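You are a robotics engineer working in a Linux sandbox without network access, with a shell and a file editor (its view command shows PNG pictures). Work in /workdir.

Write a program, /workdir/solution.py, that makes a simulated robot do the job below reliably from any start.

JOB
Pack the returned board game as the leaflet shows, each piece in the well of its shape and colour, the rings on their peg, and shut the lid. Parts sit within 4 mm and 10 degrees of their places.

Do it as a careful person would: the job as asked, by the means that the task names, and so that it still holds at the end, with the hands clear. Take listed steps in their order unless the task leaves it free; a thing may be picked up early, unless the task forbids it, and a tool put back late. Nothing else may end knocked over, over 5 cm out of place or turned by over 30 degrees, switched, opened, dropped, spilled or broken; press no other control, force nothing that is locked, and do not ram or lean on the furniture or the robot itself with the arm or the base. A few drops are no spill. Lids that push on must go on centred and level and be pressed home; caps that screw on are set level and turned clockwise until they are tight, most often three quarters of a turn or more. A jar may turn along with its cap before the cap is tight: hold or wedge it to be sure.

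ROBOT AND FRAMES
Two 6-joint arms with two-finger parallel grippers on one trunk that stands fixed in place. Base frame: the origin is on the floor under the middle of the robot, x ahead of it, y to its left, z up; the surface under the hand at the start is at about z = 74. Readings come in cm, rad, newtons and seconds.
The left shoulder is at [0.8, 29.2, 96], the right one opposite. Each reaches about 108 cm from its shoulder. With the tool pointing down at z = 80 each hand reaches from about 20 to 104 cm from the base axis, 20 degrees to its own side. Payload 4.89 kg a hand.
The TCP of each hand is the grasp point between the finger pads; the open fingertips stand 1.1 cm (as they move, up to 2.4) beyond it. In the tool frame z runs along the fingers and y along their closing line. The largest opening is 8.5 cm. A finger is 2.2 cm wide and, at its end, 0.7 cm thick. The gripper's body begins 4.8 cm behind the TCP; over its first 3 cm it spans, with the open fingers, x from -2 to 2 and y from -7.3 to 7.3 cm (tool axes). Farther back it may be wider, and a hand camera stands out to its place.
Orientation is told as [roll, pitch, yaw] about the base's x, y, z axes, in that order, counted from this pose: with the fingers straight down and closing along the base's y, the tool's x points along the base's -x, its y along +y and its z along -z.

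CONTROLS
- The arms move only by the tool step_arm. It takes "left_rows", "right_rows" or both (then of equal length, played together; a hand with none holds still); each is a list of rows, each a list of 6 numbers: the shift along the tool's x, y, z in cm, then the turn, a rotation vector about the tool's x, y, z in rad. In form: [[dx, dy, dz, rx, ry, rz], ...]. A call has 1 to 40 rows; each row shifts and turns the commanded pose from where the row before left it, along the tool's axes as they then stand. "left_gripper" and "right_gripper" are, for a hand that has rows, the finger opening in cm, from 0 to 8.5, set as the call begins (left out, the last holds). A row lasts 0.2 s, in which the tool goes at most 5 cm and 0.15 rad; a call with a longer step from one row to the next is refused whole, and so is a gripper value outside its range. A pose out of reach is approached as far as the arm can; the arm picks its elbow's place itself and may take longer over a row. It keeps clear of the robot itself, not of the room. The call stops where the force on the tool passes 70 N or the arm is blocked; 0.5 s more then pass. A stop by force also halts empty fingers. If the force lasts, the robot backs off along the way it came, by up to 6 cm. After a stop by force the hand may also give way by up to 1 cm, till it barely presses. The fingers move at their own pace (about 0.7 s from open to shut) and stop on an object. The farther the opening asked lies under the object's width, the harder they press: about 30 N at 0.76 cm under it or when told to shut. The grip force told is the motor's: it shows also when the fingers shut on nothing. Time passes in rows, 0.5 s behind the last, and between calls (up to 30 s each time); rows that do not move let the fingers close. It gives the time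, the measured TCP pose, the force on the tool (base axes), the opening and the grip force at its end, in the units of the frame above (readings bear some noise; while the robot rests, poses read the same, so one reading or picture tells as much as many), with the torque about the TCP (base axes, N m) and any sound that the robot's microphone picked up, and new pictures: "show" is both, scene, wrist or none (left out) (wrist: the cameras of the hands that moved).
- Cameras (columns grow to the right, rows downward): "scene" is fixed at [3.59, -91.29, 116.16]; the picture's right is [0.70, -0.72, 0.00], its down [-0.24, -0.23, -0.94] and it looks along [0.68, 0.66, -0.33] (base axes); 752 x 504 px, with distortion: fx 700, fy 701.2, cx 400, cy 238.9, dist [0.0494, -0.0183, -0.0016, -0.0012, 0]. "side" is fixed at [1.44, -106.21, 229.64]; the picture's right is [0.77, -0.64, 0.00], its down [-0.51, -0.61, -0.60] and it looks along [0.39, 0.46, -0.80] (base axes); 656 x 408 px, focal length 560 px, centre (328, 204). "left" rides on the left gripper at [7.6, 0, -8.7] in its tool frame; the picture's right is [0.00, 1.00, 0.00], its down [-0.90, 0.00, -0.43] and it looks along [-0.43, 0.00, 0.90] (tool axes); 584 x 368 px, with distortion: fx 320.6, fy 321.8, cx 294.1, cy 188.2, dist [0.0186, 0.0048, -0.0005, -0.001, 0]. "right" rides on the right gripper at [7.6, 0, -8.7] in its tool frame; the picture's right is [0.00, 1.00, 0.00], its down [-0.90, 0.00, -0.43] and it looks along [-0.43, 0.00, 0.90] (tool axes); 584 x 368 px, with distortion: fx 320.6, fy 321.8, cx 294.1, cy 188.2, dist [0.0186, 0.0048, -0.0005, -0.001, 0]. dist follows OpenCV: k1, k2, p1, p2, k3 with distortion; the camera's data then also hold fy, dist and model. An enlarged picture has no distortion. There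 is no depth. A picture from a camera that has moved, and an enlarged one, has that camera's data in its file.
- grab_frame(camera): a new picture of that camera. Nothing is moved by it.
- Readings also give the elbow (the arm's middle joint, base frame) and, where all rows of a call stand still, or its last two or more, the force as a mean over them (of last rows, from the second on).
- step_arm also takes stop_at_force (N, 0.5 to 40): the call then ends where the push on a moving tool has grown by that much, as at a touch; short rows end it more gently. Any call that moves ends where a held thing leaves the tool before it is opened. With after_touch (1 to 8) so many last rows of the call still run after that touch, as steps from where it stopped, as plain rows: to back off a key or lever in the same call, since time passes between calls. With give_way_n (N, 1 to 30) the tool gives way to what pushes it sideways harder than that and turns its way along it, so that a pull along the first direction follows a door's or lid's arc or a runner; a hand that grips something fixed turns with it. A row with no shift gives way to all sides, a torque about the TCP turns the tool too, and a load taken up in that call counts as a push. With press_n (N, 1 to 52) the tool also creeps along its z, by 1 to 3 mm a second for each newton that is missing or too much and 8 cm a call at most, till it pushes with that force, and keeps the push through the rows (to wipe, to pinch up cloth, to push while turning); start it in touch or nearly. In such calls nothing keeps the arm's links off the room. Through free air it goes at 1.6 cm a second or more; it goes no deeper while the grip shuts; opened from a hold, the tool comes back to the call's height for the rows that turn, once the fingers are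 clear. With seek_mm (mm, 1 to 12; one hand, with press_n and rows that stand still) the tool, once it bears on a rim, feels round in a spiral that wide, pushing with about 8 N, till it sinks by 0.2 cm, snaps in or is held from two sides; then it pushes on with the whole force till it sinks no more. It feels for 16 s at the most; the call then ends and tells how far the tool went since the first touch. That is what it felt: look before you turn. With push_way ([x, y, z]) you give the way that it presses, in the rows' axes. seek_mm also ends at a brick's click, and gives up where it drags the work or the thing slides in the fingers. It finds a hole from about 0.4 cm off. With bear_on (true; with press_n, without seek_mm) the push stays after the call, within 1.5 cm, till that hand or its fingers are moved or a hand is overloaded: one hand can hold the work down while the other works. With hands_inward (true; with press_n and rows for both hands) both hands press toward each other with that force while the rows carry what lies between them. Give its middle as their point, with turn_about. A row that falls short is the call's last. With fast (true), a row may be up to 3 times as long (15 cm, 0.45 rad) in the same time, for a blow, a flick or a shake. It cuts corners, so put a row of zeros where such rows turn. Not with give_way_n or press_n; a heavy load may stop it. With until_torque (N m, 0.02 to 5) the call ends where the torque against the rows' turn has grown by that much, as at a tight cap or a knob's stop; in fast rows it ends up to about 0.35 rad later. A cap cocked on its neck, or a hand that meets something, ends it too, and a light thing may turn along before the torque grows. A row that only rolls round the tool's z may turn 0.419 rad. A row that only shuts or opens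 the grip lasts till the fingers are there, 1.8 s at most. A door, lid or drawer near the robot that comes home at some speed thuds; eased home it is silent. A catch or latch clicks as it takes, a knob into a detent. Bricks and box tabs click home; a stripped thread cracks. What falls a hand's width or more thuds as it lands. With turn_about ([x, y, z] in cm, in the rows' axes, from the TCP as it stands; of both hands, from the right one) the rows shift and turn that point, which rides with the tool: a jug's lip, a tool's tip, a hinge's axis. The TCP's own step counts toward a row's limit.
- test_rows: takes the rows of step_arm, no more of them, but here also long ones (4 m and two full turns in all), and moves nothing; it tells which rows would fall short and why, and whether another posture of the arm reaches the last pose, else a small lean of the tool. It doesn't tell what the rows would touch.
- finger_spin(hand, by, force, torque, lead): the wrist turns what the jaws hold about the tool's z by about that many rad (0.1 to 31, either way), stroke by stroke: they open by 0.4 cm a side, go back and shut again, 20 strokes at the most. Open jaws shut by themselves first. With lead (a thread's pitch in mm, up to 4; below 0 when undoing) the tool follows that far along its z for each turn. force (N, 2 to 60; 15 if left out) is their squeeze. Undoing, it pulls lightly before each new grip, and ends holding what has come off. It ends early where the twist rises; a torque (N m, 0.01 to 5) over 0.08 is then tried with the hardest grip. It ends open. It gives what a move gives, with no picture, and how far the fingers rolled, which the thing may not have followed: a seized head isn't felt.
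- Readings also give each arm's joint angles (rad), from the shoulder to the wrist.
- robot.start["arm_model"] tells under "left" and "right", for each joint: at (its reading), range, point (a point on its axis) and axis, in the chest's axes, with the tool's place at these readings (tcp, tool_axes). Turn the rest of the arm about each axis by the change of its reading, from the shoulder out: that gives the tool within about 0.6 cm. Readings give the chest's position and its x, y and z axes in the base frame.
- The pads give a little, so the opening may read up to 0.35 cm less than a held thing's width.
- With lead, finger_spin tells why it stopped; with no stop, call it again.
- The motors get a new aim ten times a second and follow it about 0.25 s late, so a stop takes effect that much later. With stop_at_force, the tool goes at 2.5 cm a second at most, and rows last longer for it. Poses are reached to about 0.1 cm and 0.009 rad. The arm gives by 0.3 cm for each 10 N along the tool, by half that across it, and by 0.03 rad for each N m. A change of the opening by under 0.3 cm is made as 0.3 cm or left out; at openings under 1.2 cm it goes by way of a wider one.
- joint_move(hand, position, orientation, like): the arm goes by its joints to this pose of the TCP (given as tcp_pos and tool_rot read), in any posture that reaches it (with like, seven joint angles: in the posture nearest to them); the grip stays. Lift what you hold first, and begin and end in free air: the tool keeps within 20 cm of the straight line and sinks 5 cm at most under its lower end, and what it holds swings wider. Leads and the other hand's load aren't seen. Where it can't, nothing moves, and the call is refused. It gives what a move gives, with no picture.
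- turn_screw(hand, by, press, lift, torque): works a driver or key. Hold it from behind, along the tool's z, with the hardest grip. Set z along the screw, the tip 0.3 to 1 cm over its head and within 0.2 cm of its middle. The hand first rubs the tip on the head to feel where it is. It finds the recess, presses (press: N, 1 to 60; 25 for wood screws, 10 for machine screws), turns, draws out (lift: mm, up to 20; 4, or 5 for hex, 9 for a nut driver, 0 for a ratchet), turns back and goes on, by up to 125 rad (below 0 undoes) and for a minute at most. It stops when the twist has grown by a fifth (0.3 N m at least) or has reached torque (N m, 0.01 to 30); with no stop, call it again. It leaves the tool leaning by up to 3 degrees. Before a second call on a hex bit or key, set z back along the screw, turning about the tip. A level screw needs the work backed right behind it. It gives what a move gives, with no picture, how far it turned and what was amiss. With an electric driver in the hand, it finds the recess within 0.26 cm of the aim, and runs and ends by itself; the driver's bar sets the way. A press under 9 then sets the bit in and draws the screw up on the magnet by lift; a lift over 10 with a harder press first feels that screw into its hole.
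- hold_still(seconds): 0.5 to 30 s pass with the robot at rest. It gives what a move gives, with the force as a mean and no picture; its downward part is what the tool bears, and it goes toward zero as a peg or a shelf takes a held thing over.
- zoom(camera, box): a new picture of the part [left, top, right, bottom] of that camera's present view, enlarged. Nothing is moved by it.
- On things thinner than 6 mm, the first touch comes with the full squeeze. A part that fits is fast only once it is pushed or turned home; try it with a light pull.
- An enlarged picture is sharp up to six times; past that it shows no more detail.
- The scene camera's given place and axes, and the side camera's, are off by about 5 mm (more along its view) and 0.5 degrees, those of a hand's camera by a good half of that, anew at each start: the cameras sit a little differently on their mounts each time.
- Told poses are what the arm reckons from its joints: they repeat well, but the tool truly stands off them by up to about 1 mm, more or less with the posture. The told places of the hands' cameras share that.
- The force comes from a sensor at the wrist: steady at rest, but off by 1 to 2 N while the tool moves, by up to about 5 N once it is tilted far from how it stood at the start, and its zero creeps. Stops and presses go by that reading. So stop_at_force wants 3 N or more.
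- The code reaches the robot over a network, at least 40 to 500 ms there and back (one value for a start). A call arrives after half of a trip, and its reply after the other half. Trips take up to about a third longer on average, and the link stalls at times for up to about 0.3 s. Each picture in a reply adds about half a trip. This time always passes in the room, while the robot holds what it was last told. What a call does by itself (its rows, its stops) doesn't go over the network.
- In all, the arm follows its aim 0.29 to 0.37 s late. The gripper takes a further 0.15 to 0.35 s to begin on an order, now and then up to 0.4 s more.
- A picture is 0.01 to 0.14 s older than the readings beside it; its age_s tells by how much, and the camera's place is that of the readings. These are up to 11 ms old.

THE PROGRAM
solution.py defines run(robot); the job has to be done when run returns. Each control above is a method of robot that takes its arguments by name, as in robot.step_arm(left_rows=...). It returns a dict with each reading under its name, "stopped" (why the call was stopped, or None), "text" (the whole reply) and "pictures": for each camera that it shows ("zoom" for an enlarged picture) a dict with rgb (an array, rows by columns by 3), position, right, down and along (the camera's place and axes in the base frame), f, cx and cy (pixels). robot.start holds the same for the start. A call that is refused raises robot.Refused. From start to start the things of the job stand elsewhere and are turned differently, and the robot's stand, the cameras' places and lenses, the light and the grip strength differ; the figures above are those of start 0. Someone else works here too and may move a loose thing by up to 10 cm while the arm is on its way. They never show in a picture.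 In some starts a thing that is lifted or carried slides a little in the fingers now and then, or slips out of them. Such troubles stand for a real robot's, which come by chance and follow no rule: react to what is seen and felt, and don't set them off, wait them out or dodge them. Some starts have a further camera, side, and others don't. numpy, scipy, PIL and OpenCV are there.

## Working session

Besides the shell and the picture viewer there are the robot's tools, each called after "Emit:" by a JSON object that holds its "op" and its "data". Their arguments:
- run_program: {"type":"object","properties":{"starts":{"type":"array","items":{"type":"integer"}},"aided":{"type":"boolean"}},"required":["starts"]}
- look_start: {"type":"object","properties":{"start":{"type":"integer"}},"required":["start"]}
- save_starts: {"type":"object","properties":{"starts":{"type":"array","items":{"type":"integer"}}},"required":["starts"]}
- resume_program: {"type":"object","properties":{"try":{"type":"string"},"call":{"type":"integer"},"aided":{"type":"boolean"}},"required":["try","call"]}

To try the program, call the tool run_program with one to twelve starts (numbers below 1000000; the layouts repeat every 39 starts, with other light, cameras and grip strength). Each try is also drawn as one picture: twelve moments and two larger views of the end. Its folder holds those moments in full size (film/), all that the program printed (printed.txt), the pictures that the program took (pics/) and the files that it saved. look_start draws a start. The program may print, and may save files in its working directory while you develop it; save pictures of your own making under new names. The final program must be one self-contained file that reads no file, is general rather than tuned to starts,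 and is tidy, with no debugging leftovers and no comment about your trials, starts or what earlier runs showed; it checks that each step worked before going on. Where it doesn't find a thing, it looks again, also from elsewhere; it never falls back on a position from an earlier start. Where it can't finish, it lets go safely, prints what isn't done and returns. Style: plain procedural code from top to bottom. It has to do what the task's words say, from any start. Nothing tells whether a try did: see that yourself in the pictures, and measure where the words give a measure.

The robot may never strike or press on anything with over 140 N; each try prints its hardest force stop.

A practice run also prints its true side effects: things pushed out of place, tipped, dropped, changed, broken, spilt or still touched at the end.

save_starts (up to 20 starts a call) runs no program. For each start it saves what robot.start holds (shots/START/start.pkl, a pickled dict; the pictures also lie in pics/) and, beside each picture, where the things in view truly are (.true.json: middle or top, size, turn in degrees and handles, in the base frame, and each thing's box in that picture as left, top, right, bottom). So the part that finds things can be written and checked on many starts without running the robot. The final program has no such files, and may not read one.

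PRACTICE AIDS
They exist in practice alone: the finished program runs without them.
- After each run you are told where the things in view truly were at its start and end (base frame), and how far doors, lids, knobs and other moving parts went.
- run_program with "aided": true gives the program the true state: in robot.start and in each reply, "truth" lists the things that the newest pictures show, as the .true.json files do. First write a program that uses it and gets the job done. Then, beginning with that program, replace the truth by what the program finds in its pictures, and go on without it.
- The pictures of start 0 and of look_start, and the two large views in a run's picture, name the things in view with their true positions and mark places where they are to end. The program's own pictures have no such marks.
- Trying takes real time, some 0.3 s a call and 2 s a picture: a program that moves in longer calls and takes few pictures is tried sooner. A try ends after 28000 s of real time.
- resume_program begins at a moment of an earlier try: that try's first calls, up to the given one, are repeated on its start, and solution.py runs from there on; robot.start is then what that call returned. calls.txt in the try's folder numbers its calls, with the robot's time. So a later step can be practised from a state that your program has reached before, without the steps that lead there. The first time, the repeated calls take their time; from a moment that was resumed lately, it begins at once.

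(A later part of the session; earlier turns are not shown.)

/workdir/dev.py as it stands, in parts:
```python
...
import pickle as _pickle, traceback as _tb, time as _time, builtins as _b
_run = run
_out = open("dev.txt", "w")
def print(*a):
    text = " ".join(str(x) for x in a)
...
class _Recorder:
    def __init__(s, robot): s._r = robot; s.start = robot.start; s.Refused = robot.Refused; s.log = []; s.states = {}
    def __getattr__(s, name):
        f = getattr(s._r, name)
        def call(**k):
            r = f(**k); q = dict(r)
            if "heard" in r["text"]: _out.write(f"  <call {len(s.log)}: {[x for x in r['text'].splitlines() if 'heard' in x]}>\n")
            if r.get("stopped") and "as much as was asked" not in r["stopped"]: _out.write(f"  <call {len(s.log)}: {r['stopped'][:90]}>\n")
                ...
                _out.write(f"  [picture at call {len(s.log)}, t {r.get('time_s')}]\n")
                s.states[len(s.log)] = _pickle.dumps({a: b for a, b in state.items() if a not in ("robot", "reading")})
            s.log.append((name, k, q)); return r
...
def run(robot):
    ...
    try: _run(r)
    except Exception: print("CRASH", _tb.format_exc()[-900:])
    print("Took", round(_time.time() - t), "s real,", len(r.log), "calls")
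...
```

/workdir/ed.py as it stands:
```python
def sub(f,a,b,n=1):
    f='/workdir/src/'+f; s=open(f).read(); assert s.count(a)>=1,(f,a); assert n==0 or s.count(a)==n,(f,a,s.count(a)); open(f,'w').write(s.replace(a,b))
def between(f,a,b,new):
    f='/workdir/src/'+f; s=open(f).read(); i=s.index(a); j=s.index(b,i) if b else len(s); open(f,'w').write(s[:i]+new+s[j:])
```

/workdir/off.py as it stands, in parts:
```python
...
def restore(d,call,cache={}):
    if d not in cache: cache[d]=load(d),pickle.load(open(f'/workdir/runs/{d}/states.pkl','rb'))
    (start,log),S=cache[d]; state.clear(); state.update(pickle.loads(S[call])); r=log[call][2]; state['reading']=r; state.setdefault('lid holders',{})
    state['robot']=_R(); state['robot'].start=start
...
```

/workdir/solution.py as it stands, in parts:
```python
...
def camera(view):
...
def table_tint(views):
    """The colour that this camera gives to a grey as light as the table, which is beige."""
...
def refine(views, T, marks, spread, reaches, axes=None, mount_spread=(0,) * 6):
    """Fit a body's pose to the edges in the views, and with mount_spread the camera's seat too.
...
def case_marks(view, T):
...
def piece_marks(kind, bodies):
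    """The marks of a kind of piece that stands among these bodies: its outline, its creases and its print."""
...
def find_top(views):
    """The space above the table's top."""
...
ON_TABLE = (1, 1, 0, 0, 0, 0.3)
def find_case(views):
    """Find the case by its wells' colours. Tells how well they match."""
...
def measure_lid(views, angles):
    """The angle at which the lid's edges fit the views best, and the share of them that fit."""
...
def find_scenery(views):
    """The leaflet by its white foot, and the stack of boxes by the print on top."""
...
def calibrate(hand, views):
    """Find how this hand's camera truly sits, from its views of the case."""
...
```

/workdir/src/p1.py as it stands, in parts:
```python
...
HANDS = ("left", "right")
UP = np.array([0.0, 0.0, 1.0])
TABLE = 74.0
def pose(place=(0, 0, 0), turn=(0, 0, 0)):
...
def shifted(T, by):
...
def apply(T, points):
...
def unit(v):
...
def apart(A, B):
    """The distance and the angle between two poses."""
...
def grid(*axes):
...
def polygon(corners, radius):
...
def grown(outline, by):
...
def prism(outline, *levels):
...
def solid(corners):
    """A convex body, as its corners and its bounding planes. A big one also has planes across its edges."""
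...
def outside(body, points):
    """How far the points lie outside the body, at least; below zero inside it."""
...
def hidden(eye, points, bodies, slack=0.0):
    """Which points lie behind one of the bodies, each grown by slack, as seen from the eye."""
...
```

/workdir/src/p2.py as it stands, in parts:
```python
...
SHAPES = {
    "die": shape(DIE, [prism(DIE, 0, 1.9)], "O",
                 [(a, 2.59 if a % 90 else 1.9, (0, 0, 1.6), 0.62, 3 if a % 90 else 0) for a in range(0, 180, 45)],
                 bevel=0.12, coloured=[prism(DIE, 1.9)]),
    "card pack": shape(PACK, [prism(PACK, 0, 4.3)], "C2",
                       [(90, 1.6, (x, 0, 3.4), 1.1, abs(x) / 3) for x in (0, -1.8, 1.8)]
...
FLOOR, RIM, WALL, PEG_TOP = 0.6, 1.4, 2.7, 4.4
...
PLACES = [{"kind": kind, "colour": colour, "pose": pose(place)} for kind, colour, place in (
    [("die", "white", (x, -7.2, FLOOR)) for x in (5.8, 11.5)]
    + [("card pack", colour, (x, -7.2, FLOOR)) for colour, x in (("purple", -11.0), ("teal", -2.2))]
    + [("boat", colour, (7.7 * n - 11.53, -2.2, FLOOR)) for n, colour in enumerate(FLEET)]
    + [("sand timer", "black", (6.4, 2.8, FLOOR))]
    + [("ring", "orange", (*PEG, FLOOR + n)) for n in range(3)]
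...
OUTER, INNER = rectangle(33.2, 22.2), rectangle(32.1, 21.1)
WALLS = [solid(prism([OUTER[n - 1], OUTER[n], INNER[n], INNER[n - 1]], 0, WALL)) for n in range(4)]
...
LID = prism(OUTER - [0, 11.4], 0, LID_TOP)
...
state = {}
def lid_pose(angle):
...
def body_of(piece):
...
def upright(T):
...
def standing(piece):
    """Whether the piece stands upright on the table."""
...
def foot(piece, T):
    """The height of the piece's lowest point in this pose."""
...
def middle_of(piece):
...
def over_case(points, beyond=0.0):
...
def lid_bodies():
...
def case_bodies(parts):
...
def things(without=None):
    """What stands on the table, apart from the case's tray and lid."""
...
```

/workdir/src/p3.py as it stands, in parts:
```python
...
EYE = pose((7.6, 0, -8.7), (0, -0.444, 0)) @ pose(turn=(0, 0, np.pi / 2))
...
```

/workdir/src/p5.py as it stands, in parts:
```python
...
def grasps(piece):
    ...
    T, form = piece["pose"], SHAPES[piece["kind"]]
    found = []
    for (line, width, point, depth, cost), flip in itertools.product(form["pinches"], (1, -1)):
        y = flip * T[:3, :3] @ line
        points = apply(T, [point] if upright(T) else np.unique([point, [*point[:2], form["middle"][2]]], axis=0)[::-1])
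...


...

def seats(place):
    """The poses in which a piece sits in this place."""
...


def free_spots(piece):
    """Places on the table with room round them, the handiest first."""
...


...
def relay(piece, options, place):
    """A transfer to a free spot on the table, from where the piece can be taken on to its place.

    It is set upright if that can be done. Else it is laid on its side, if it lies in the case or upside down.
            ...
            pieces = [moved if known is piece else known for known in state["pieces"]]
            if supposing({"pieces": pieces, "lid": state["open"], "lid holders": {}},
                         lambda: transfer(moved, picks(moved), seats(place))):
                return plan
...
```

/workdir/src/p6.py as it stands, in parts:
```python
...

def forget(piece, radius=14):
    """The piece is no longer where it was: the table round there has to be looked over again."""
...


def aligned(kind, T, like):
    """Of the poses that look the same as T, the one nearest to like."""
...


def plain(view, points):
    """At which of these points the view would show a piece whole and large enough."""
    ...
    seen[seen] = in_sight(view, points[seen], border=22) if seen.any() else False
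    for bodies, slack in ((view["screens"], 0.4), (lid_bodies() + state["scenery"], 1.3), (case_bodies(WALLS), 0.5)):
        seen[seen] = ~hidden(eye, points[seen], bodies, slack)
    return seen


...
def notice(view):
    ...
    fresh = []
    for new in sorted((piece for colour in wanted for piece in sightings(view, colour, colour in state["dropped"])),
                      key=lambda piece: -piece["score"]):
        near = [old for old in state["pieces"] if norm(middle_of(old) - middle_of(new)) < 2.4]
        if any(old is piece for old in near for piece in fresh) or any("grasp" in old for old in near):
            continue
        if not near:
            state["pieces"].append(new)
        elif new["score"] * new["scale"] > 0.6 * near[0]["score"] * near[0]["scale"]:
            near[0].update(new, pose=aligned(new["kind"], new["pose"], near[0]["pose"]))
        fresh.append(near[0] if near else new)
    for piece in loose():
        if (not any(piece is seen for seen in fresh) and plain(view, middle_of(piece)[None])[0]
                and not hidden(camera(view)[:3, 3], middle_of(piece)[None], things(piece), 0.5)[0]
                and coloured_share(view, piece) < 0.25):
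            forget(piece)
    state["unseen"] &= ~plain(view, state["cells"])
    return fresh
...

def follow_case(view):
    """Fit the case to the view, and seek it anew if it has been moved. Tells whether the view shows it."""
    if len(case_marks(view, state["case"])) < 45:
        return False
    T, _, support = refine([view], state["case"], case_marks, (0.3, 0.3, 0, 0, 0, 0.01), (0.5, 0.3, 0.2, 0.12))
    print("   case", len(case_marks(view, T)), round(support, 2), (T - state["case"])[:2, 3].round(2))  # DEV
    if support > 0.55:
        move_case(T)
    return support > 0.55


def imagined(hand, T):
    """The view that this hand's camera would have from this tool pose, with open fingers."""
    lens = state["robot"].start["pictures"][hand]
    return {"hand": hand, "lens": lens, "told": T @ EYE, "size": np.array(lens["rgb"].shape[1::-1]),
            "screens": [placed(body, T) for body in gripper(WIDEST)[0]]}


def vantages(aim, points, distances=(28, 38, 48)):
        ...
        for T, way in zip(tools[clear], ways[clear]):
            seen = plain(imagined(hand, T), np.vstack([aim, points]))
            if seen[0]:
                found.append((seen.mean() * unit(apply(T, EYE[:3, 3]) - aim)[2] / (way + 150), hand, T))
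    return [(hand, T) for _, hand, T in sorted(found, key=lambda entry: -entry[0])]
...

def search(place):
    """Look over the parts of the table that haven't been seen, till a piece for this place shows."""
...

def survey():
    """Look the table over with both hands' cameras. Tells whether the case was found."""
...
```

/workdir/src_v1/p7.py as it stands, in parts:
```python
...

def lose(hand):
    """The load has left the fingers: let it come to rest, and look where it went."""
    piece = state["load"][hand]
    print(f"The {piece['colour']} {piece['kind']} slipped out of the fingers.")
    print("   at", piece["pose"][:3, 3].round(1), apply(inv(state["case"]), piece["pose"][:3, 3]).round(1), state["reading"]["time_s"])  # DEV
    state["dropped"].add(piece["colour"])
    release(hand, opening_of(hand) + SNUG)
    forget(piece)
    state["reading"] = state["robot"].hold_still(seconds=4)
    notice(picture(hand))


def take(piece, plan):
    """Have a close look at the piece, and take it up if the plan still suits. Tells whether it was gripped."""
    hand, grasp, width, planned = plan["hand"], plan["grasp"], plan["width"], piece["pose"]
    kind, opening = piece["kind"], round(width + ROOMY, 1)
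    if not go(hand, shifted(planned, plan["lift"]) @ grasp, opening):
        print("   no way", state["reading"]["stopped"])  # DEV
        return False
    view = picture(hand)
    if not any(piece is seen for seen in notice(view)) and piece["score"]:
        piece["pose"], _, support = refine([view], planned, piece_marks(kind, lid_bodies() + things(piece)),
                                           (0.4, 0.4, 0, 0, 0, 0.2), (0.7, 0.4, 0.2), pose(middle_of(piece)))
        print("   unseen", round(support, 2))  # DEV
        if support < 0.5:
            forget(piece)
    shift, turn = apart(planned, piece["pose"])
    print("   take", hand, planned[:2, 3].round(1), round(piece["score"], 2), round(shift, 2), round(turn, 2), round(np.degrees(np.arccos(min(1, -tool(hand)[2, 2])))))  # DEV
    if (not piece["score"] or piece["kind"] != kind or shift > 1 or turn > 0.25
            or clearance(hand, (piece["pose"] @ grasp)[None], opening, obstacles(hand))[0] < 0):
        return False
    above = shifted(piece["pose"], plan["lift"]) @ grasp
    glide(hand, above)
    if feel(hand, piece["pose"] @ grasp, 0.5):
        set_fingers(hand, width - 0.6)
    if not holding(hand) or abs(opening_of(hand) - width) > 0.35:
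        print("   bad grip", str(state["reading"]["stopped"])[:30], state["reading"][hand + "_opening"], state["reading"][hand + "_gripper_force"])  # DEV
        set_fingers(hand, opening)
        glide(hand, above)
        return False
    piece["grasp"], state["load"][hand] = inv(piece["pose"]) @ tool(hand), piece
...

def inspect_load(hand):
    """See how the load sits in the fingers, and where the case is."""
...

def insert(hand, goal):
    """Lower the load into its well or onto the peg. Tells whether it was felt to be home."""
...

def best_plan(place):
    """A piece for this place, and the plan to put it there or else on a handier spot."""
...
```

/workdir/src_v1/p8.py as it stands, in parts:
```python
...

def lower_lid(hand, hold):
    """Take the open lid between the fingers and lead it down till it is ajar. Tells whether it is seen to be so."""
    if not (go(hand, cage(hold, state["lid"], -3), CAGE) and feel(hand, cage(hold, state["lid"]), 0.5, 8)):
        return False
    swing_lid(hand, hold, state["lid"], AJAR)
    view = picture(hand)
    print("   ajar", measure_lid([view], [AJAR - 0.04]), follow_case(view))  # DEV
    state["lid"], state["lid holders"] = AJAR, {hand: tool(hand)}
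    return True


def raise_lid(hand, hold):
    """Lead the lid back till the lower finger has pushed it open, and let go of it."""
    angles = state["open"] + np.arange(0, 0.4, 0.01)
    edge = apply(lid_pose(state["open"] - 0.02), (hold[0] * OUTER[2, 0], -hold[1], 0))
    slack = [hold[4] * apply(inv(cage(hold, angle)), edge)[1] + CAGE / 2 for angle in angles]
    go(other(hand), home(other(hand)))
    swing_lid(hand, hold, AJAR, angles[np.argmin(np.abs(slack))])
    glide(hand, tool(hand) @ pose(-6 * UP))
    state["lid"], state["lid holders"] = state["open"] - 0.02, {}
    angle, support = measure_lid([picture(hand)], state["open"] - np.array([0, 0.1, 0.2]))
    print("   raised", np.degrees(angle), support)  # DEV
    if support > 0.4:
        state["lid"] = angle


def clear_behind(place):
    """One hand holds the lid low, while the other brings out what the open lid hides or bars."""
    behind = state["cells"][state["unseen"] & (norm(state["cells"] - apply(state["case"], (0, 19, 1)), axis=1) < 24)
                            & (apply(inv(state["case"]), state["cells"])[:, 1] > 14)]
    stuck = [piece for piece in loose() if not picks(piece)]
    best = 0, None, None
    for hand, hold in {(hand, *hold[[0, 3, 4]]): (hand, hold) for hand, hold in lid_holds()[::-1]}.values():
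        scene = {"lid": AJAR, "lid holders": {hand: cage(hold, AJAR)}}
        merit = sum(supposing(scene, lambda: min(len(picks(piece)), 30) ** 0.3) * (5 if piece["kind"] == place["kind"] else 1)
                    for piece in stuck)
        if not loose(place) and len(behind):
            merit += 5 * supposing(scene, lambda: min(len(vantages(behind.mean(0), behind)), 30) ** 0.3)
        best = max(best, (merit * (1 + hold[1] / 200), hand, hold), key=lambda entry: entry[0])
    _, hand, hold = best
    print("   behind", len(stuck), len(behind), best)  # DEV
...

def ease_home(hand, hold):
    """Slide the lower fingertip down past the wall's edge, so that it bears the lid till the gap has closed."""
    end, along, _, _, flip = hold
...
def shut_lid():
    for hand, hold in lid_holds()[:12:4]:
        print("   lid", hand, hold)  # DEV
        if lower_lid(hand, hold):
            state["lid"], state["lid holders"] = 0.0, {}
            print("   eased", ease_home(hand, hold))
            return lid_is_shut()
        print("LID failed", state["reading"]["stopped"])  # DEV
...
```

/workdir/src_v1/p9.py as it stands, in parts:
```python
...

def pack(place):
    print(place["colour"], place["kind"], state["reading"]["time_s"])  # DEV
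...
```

View /workdir/v/a.png

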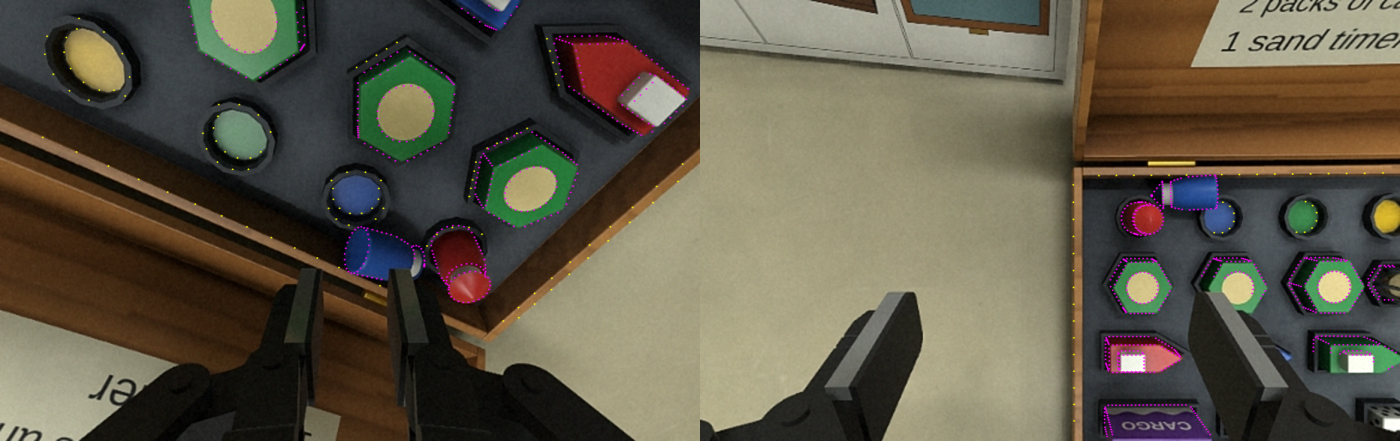

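```bash
cd /workdir && python3 - <<'E'
from ed import *
between('p6.py','def forget(','def aligned','''def forget(piece):
    """The piece is no longer where it was: the table round there has to be looked over again."""
    state["pieces"] = [kept for kept in state["pieces"] if kept is not piece]
    piece["score"] = 0
    state["last seen"][piece["colour"]] = middle_of(piece)
    state["unseen"] |= norm((state["cells"] - middle_of(piece))[:, :2], axis=1) < 14


''')
sub('p6.py','''def plain(view, points):''','''def plain(view, points, without=None):''')
sub('p6.py','''    for bodies, slack in ((view["screens"], 0.4), (lid_bodies() + state["scenery"], 1.3), (case_bodies(WALLS), 0.5)):
        seen[seen] = ~hidden(eye, points[seen], bodies, slack)
    return seen''','''    seen[seen] = ~hidden(eye, points[seen], view["screens"], 0.4)
    for bodies, slack in ((lid_bodies() + state["scenery"], 1.3), (case_bodies(WALLS), 0.5)):
        for chosen, more in ((seen & over_case(points), 0), (seen & ~over_case(points), slack)):
            seen[chosen] = ~hidden(eye, points[chosen], bodies, more)
    return seen''')
sub('p6.py','def plain(view, points, without=None):','def plain(view, points):')
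sub('p6.py','colour in state["dropped"]','colour in state["last seen"]')
between('p6.py','        near = [old for','    state["unseen"] &=','''        near = [old for old in state["pieces"] if norm(middle_of(old) - middle_of(new)) < 2.4]
        if any(old is piece for old in near for piece in fresh) or any("grasp" in old for old in near):
            continue
        if not near:
            state["pieces"].append(new)
        elif new["score"] * new["scale"] > 0.6 * near[0]["score"] * near[0]["scale"]:
            near[0].update(new, pose=aligned(new["kind"], new["pose"], near[0]["pose"]))
        fresh.append(near[0] if near else new)
    for piece in loose():
        if (not any(piece is seen for seen in fresh) and standing(piece) and plain(view, middle_of(piece)[None])[0]
                and not hidden(camera(view)[:3, 3], middle_of(piece)[None], things(piece), 0.5)[0]
                and coloured_share(view, piece) < 0.25 and fit_piece([view], piece, (0.3, 0.3, 0, 0, 0, 0.15))[1] < 0.5):
            forget(piece)
''')
between('p6.py','def follow_case','def imagined','''def follow_case(view):
    """Fit the case to the view. If the view shows that it is no longer about there, it counts as lost."""
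    if len(case_marks(view, state["case"])) < 45:
        return
    T, _, support = refine([view], state["case"], case_marks, (0.3, 0.3, 0, 0, 0, 0.01), (0.5, 0.3, 0.2, 0.12))
    first = support  # DEV
    for x, y, yaw in grid((0, -1.2, 1.2), (0, -1.2, 1.2), (0, -0.07, 0.07)) if support < 0.6 else ():
        moved, _, share = refine([view], state["case"] @ pose((x, y, 0), yaw * UP), case_marks,
                                 (0.8, 0.8, 0, 0, 0, 0.05), (0.8, 0.5, 0.3, 0.2, 0.12))
        if share > max(0.55, support + 0.1):
            T, support = moved, share
    print("   case", len(case_marks(view, T)), round(support, 2), (T - state["case"])[:2, 3].round(2), round(first, 2))  # DEV
    state["case lost"] = support < 0.42
    if not state["case lost"]:
        move_case(T)


''')
sub('p6.py','''            seen = plain(imagined(hand, T), np.vstack([aim, points]))
            if seen[0]:
                found.append((seen.mean() * unit(apply(T, EYE[:3, 3]) - aim)[2] / (way + 150), hand, T))''',
'''            eye, seen = apply(T, EYE[:3, 3]), plain(imagined(hand, T), points)
            if seen[0]:
                seen &= ~hidden(eye, points, near)
                found.append((seen.mean() * unit(eye - aim)[2] / (way + 150), hand, T))''')
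sub('p6.py','''    found = []
    for hand in free_hands():
        ways =''','''    points = np.vstack([aim, points])
    near = [body_of(piece) for piece in state["pieces"] if norm(middle_of(piece) - aim) < 7]
    found = []
    for hand in free_hands():
        ways =''')
between('p6.py','def search(place):','def survey','''def close_views(aim, points, count, hands=HANDS, before=()):
    """So many pictures of the aim from near by, each from another side and with the hand turned another way."""
    choices = [(hand, T) for hand, T in vantages(aim, points, (24, 31)) if hand in hands]
    views = list(before)
    for _ in range(count):
        for view in views:
            ray = unit(camera(view)[:3, 3] - aim)
            choices = [(hand, T) for hand, T in choices if unit(apply(T, EYE[:3, 3]) - aim) @ ray < 0.93
                       and apart(T @ EYE, camera(view))[1] > 0.7]
        views += filter(None, [view_from(choices)])
    return views[len(before):]


def seek_case():
    """Find the case again from farther off."""
    aim = apply(state["case"], UP)
    views = list(filter(None, [view_from(vantages(aim, apply(state["case"], prism(INNER, 1)), (45,)))]))
    views += close_views(aim, apply(state["case"], prism(INNER, 1)), 2, before=views)
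    old = state["case"]
    find_case(views)
    new, _, support = refine(views, state["case"], case_marks, ON_TABLE, (0.5, 0.3, 0.2, 0.12))
    state["case"], state["case lost"] = old, False
    print("   sought", round(support, 2), (new - old)[:2, 3].round(2))  # DEV
    if support > 0.45:
        move_case(new)


def seats(place):
    """The poses in which a piece sits in this place."""
    ways = SHAPES[place["kind"]]["ways"]
    return [state["case"] @ place["pose"] @ pose(turn=2 * np.pi * n / ways * UP) for n in range(ways)]


def sits_in(place, T):
    """Whether a piece in this pose is home in the place."""
    seat = state["case"] @ place["pose"]
    shift, turn = apart(aligned(place["kind"], T, seat), seat)
    return shift < 0.38 and turn < 0.17


def examine(kind, colour, aim, views=()):
    """Look round the aim from several sides for a piece that may lie any way, on the table or in the case.

    Tells whether it was found; then it is added to the known pieces.
    """
    views, T = list(views), None
    aim = np.r_[aim[:2], TABLE + 2]
    for count, radius in ((3, 7), (2, 1.5)):
        views += close_views(aim, aim + prism(polygon(12, radius), -0.3, 0.7), count, before=views)
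        for view in views[-count:]:
            follow_case(view)
        T, score = locate(views, kind, colour, aim) if views else (None, 0)
        print("   examine", kind, colour, len(views), round(score, 2), T is not None and apply(inv(state["case"]), T[:3, 3]).round(1), T is not None and round(np.degrees(np.arccos(min(1, T[2, 2])))), [np.round(f[1:3], 2).tolist() for f in state.get("fits", [])[:2]])  # DEV
        if score < 0.35:
            break
        aim = apply(T, SHAPES[kind]["middle"])
    piece = {"kind": kind, "colour": colour, "pose": T, "score": score, "place": None, "scale": 99}
    for place in places_for(piece)[:1 if kind == "ring" else 3] if views else ():
        seat = state["case"] @ place["pose"]
        if score < 0.5:
            fit, support = fit_piece(views, {"kind": kind, "pose": seat}, (0.15, 0.15, 0.15, 0.05, 0.05, 0.08))
            T, score = (fit, support) if support > 0.55 else (T, score)
        if score > 0.45 and sits_in(place, T):
            piece.update(place=place, pose=seat)
            break
    if score > 0.45:
        state["pieces"].append(piece)
    if score > 0.45 and standing(piece):
        piece["scale"] = 10
    return score > 0.45


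def examine_again(piece, views=()):
    forget(piece)
    return examine(piece["kind"], piece["colour"], middle_of(piece), views)


def search(place):
    """Look over the parts of the table that haven't been seen, till a piece for this place shows."""
    cells = state["cells"]
    solids = state["scenery"] + case_bodies([solid(prism(OUTER, 0, WALL))])
    open_table = np.min([outside(body, cells) for body in solids], 0) > 1
    open_table &= ~hidden(cells.mean(0) + 999 * UP, cells, lid_bodies(), -2)
    start = state["last seen"].get(place["colour"], apply(state["case"], (0, 18, 0)))
    tried = np.zeros(len(cells), bool)
    for _ in range(16):
        points = cells[state["unseen"] & open_table & ~tried]
        if loose(place) or not len(points):
            break
        points = points[np.argsort(norm(points - start, axis=1))][:150]
        view = view_from(vantages(points[0], points))
        print("   search", place["kind"], points[0], len(points), view and view["hand"])  # DEV
        tried |= norm(cells - points[0], axis=1) < (4.5 if view else 7)
        if view:
            notice(view)
    return bool(loose(place))


''')
between('p5.py','def seats(place)','def free_spots','')
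between('p6.py','def survey',None,'''def overview(shift):
    """Pictures of the whole table from high above, by both hands' cameras."""
    for hand in HANDS:
        glide(hand, shifted(tool(hand), UP * (112 - tool(hand)[2, 3])))
    glide("right", shifted(home("right"), 6 * UP))
    views = []
    for hand in HANDS:
        s = side(hand)
        for stance in ([62, 4 * s, 112, 0, 0.1, 0], [84, 46 * s, 112, 0.1 * s, 0, -0.9 * s],
                       [66, 40 * s, 112, 0, -0.12, 0], [60, 38 * s, 112, 0, 0.1, 0]):
            glide(hand, shifted(tools_at(stance)[0], (-shift, -shift * s, 0)))
            views.append(picture(hand))
        state["tint"][hand] = table_tint(views[-4:])
        glide(hand, home(hand))
    return views


def survey():
    """Find the case, its lid, the other things and the pieces. Tells whether the case was found."""
    for shift in (0, 6, 3):
        views = overview(shift)
        if find_case(views) > 0.35:
            break
    else:
        return False
    for hand in HANDS:
        calibrate(hand, [view for view in views if view["hand"] == hand])
    state["lid"] = state["open"] = measure_lid(views, np.radians(np.arange(90, 131, 8)))[0]
    state["scenery"], state["top"] = find_scenery(views), find_top(views)
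    cells = grid(np.arange(40, 135, 2), np.arange(-90, 90, 2), [TABLE + 1])
    state["cells"] = cells[outside(state["top"], cells) < -1]
    state["unseen"] = np.ones(len(state["cells"]), bool)
    for hand in HANDS:
        own = [view for view in views if view["hand"] == hand]
        own += close_views(apply(state["case"], (0, -2, 1)), apply(state["case"], prism(INNER, 2)), 3, [hand])
        support = calibrate(hand, own)
        print("calibrated", hand, len(own), round(support, 2), state["mount"][hand][:3, 3].round(2))  # DEV
    for view in views:
        notice(view)
    return True


''')
between('p7.py','def lose(hand):','def inspect_load','''def lose(hand):
    """The load has left the fingers: let it come to rest, and look where it went."""
    piece = state["load"][hand]
    print(f"The {piece['colour']} {piece['kind']} slipped out of the fingers.")
    print("   at", piece["pose"][:3, 3].round(1), apply(inv(state["case"]), piece["pose"][:3, 3]).round(1), state["reading"]["time_s"])  # DEV
    release(hand, opening_of(hand) + SNUG)
    state["reading"] = state["robot"].hold_still(seconds=4)
    examine_again(piece, [picture(hand)])


def take(piece, plan):
    """Have a close look at the piece, and take it up if the plan still suits. Tells whether it was gripped."""
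    hand, grasp, width, opening = plan["hand"], plan["grasp"], plan["width"], plan["opening"]
    kind, planned = piece["kind"], piece["pose"]
    if not go(hand, shifted(planned, plan["lift"]) @ grasp, opening):
        print("   no way", state["reading"]["stopped"])  # DEV
        return False
    view = picture(hand)
    seen = any(piece is fresh for fresh in notice(view)) and standing(piece)
    if piece["score"]:
        T, support = fit_piece([view], piece, (0.3, 0.3, 0, 0, 0, 0.15) if standing(piece) else (0.2, 0.2, 0.02, 0.02, 0.02, 0.05))
        print("   fit", round(support, 2), seen, round(apart(T, piece["pose"])[0], 2))  # DEV
        if support > 0.5:
            piece["pose"] = T
        elif not seen and (standing(piece) or state["tries"] % 2):
            examine_again(piece, [view])
    shift, turn = apart(planned, piece["pose"])
    print("   take", hand, planned[:2, 3].round(1), round(piece["score"], 2), round(shift, 2), round(turn, 2), round(np.degrees(np.arccos(min(1, -tool(hand)[2, 2])))), round(plan["cost"], 1))  # DEV
    goal, above = piece["pose"] @ grasp, shifted(piece["pose"], plan["lift"]) @ grasp
    if (not piece["score"] or piece["kind"] != kind or shift > 1 or turn > 0.25
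            or clearance(hand, goal[None], opening, obstacles(hand))[0] < -0.1):
        return False
    glide(hand, above)
    if feel(hand, shifted(goal, 1.8 * unit(plan["lift"])), 0.5) and feel(hand, goal, 0.3):
        if apart(tool(hand), goal)[0] > 0.15:
            print("   off", (tool(hand) - goal)[:3, 3].round(2), links(hand, goal[None])[1].round(1))  # DEV
            feel(hand, goal, 0.1)
        set_fingers(hand, width - 0.6)
    if not holding(hand) or abs(opening_of(hand) - width) > 0.35:
        print("   bad grip", str(state["reading"]["stopped"])[:30], state["reading"][hand + "_opening"], state["reading"][hand + "_gripper_force"], (tool(hand) - goal)[:3, 3].round(2))  # DEV
        set_fingers(hand, opening)
        glide(hand, above)
        if not standing(piece) or state["tries"] > 1:
            examine_again(piece)
        return False
    piece["grasp"], state["load"][hand] = inv(piece["pose"]) @ tool(hand), piece
    glide(hand, above, 2)
    return True


''')
between('p7.py','def insert(hand','def best_plan','''def insert(hand, seat, aside):
    """Lower the load into its well or onto the peg. Tells whether it is felt to be home; else it is raised again."""
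    piece = state["load"][hand]
    grasp, ring = piece["grasp"], piece["kind"] == "ring"
    entry = (PEG_TOP if ring else RIM) - seat[2, 3]

    def lower(height, step):
        goal = shifted(state["case"] @ seat, (*aside, height)) @ piece["grasp"]
        return feel(hand, goal, step, 4) and holding(hand)

    def error():
        return (inv(state["case"] @ seat) @ piece["pose"])[:3, 3]

    if lower(entry + 1.1, 0.5):
        inspect_load(hand)
        shift, turn = apart(grasp, piece["grasp"])
        if (shift < 0.6 and turn < 0.12 and not state["case lost"]
                and lower(entry + 0.6, 0.15) and lower(entry + 0.3, 0.15)):
            print("   entry", error().round(2))  # DEV
            lower(-0.5, 0.15)
            for _ in range(3):
                if ring and holding(hand) and 0.45 < error()[2] < entry - 0.8:
                    lower(-0.5, 0.15)
            print("   down", str(state["reading"]["stopped"])[:17], error().round(2))  # DEV
            if holding(hand) and error()[2] < (entry - 0.8 if ring else 0.4) and norm(error()[:2]) < 0.7:
                return True
    if holding(hand):
        glide(hand, raised(piece, piece["pose"]) @ piece["grasp"], 2)
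    return False


def check_seat(piece, views):
    """Make sure that the piece is in its place; if the views don't show it so, have a closer look."""
    T, support = fit_piece(views, piece, (0.15, 0.15, 0.03, 0.02, 0.02, 0.08), (0.3, 0.2, 0.15))
    print("   seated", round(support, 2), (inv(piece["pose"]) @ T)[:3, 3].round(2))  # DEV
    if support < 0.55 or not sits_in(piece["place"], T):
        examine_again(piece, views)


def deliver(plan, place):
    """Carry the load to the plan's goal, which is its place or a spot on the table, and set it down there."""
    hand = plan["hand"]
    piece = state["load"][hand]
    homeward = sits_in(place, plan["goal"])
    for attempt in range(9):
        if holding(hand):
            go(hand, raised(piece, plan["goal"]) @ piece["grasp"])
        if not holding(hand):
            return lose(hand)
        inspect_load(hand)
        held = [{**plan, "grasp": piece["grasp"], "lift": 0 * UP, "cost": 0}]
        again = transfer(piece, held, seats(place) if homeward else [plan["goal"]])
        homeward = homeward and again is not None and attempt < 5 and not state["case lost"]
        if not (again and (homeward or not over_case(again["goal"][:3, 3]))):
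            again = relay(piece, held, place) or relay(piece, held, None)
            if not again:
                break
        plan = again
        above = raised(piece, plan["goal"]) @ piece["grasp"]
        if apart(above, tool(hand))[0] > 4 or apart(above, tool(hand))[1] > 0.4 or not glide(hand, above):
            continue
        if not homeward:
            feel(hand, shifted(plan["goal"], UP) @ piece["grasp"], 0.5)
            feel(hand, shifted(plan["goal"], -1.5 * UP) @ piece["grasp"], 0.15, 4)
            if not holding(hand):
                return lose(hand)
            print("   relayed", piece["pose"][:3, 3].round(1), round(plan["goal"][2, 2], 1))  # DEV
            piece["pose"], piece["scale"] = plan["goal"], 1 if upright(plan["goal"]) else 99
            return release(hand, plan["width"] + SNUG)
        seat = inv(state["case"]) @ plan["goal"]
        if insert(hand, seat, 0.12 * polygon(3, 1)[attempt % 3] * (attempt > 1)):
            piece["place"], piece["pose"] = place, state["case"] @ seat
            release(hand, plan["width"] + SNUG)
            view = picture(hand)
            follow_case(view)
            return check_seat(piece, [view])
    print("STUCK")  # DEV
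    feel(hand, shifted(tool(hand), (TABLE - foot(piece, piece["pose"])) * UP), 0.3, 4)
    release(hand, plan["width"] + SNUG)
    return examine_again(piece)


''')
sub('p5.py','''    """A transfer to a free spot on the table, from where the piece can be taken on to its place.
''','''    """A transfer to a free spot on the table, from where the piece can be taken on to the place, if one is given.
''')
sub('p5.py','''            if supposing({"pieces": pieces, "lid": state["open"], "lid holders": {}},
                         lambda''','''            if not place or supposing({"pieces": pieces, "lid": state["open"], "lid holders": {}},
                                      lambda''')
between('p8.py','def lower_lid','def clear_behind','''def lower_lid(hand, hold):
    """Take the open lid between the fingers and lead it down till it is ajar. Tells whether it is seen to be so."""
    if not go(hand, cage(hold, state["lid"], -3), CAGE):
        return False
    if not feel(hand, cage(hold, state["lid"]), 0.5, 8):
        let_go_of_lid(hand)
        return False
    if swing_lid(hand, hold, state["lid"], AJAR):
        view = picture(hand)
        support = measure_lid([view], [AJAR - 0.04])[1]
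        inside = refine([view], state["case"], case_marks, (0.3, 0.3, 0, 0, 0, 0.01), (0.5, 0.3, 0.2, 0.12))[2]
        print("   ajar", round(support, 2), round(inside, 2))  # DEV
        if support > inside:
            state["lid"], state["lid holders"] = AJAR, {hand: tool(hand)}
            return True
    raise_lid(hand, hold)
    return False


def raise_lid(hand, hold):
    """Lead the lid back till the lower finger has pushed it open, and let go of it."""
    now = min(np.arange(AJAR, state["open"], 0.01), key=lambda angle: apart(cage(hold, angle), tool(hand))[0])
    angles = state["open"] + np.arange(0, 0.4, 0.01)
    edge = apply(lid_pose(state["open"] - 0.02), (hold[0] * OUTER[2, 0], -hold[1], 0))
    slack = [hold[4] * apply(inv(cage(hold, angle)), edge)[1] + CAGE / 2 for angle in angles]
    state["lid holders"] = {hand: tool(hand)}
    go(other(hand), home(other(hand)))
    swing_lid(hand, hold, now, angles[np.argmin(np.abs(slack))])
    let_go_of_lid(hand)


def let_go_of_lid(hand):
    """Draw the fingers off the open lid, and see where it and the case stand."""
    glide(hand, tool(hand) @ pose(-6 * UP))
    state["lid"], state["lid holders"] = state["open"], {}
    views = close_views(apply(state["case"], (0, 5, 2)), apply(lid_pose(state["open"]), LID), 1)
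    for view in views:
        follow_case(view)


''')
sub('p8.py','''            print("   eased", ease_home(hand, hold))
''','''            ease_home(hand, hold)
''')
sub('p8.py','''    for hand, hold in lid_holds()[:12:4]:
''','''    for attempt in range(4):
        if state["case lost"]:
            seek_case()
        holds = lid_holds()
        if not holds:
            break
        hand, hold = holds[4 * attempt % len(holds)]
''')
between('p9.py','def pack(place)',None,'''def look_closer(place):
    pieces = [piece for piece in loose(place) if piece["scale"] < 99]
    for piece in pieces:
        examine_again(piece)
    return bool(pieces)


def look_in_case(place):
    return not loose(place) and any(examine(place["kind"], place["colour"], apply(state["case"], (x, 0, 0)))
                                    for x in (-8, 8))


def look_everywhere(place):
    state["unseen"][:] = True
    state["last seen"].setdefault(place["colour"], state["case"][:3, 3])
    return not loose(place)


def pack(place):
    """Bring a piece into this place. Where none is found or none can be brought, try the remedies in turn."""
    print(place["colour"], place["kind"], state["reading"]["time_s"])  # DEV
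    remedies = [clear_behind, look_closer, look_in_case, look_everywhere] * 2
    for state["tries"] in range(14):
        if state["case lost"]:
            seek_case()
        if filled(place) or not remedies:
            break
        piece, plan = best_plan(place) if search(place) else (None, None)
        if plan and take(piece, plan):
            deliver(plan, place)
        if not plan:
            print("   no plan", [(piece["pose"][:2, 3].round(), round(piece["score"], 2)) for piece in loose(place)])  # DEV
        while not plan and remedies and not remedies.pop(0)(place):
            pass


def check_case():
    """Look at the packed case from several sides, and make sure of every piece in it."""
    views = close_views(apply(state["case"], (0, 0, 5)), apply(state["case"], prism(grown(INNER, -3), 3)), 3)
    for view in views:
        follow_case(view)
    for piece in [piece for piece in state["pieces"] if piece["place"]]:
        covered = sum(len(piece_marks(piece["kind"], things(piece))(view, piece["pose"])) for view in views) < 25
        if not covered:
            check_seat(piece, views)


def run(robot):
    state.update(robot=robot, reading=robot.start, pieces=[], scenery=[], tint={}, lid=np.radians(115), tries=0,
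                 mount={hand: np.eye(4) for hand in HANDS}, load=dict.fromkeys(HANDS), dice=np.random.default_rng(0))
    state.update({"lid holders": {}, "last seen": {}, "case lost": False})
    if not survey():
        print("Not done: the case was not found.")
        return
    print(len(state["pieces"]), "pieces")  # DEV
    for place in PLACES:
        pack(place)
    check_case()
    for place in PLACES:
        if not filled(place):
            pack(place)
    missing = [place for place in PLACES if not filled(place)]
    for place in missing:
        print(f"Not done: the {place['colour']} {place['kind']} is not in its place.")
    if missing or not shut_lid():
        print("Not done: the lid is not shut.")
    for hand in HANDS:
        go(hand, home(hand))
''')
sub('p8.py','''    best = 0, None, None
    for hand, hold in''','''    if any(over_case(middle_of(piece)) for piece in loose(place)):
        return False
    best = 0, None, None
    for hand, hold in''')
E
python3 - <<'E'
s=open('/workdir/dev.py').read()
s=s.replace('''        def call(**k):
''','''        def call(**k):
            if len(s.log) > BUDGET or _time.time() - s.t0 > BUDGET * 2.6: raise RuntimeError("budget")
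''').replace('s.log = [];','s.t0 = _time.time(); s.log = [];').replace('_run = run\n','_run = run\nBUDGET = 1000\n').replace('("robot", "reading")','("robot", "reading", "fits")').replace('_tb.format_exc()[-900:]','"budget" if "budget" in _tb.format_exc()[-30:] else _tb.format_exc()[-700:]')
s+='''
DROP = DROPS
_deliver, _dropped = deliver, set()
def deliver(plan, place):
    rng = np.random.default_rng(int(state["case"][0, 3] * 1000) + len(state["robot"].log))
    hand = plan["hand"]; piece = state["load"][hand]
    if id(place) not in _dropped and sits_in(place, plan["goal"]) and holding(hand):
        _dropped.add(id(place))
        if rng.random() < DROP:
            for _ in range(8):
                goal = shifted(raised(piece, plan["goal"]) @ piece["grasp"], (*rng.normal(size=2) * 2.5, 0))
                if over_case(goal[:3, 3]) and clearance(hand, goal[None], 4.0, obstacles(hand, piece))[0] > 0.5:
                    go(hand, goal); print("   TESTDROP"); set_fingers(hand, plan["width"] + 1.0); break
    return _deliver(plan, place)
'''
open('/workdir/dev.py','w').write(s)
E
cat > build.sh <<'E'
#!/bin/bash
# joins the parts and the recorder; DROPS = share of test drops
cd /workdir; cat src/p1.py src/p2.py src/p3.py "$@" dev.py | sed "s/DROP = DROPS/DROP = ${DROPS:-0}/; s/^BUDGET = 1000/BUDGET = ${BUDGET:-1000}/" > solution.py; python3 -m py_compile solution.py; python3 -m pyflakes solution.py 2>/dev/null
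E
sed -i "s/state.setdefault('lid holders',{})/state.setdefault('lid holders',{}); state.setdefault('tries',0); state.setdefault('dice',np.random.default_rng(0))/" off.py
./mk.sh; cat > t2.py <<'E'
exec(open('off.py').read())
v=restore('013_start8',318); aim=apply(state['case'],(0,0,5))
t=time.time(); c=vantages(aim, apply(state["case"], prism(grown(INNER, -3), 3)),(24,31)); print(len(c),time.time()-t)
t=time.time(); follow_case(v); notice(v); print(time.time()-t)
p=loose()[0]; t=time.time(); P=picks(p); print(len(P),time.time()-t); print(transfer(p,P,seats(places_for(p)[0]))['cost'],time.time()-t)
E
export OMP_NUM_THREADS=1; python3 t2.py
```

```text
247 0.3121645450592041
   case 47 0.98 [-0.01 -0.04] 0.98
0.059004783630371094
552 0.43029046058654785
0.7527949752909422 0.6217572689056396
```

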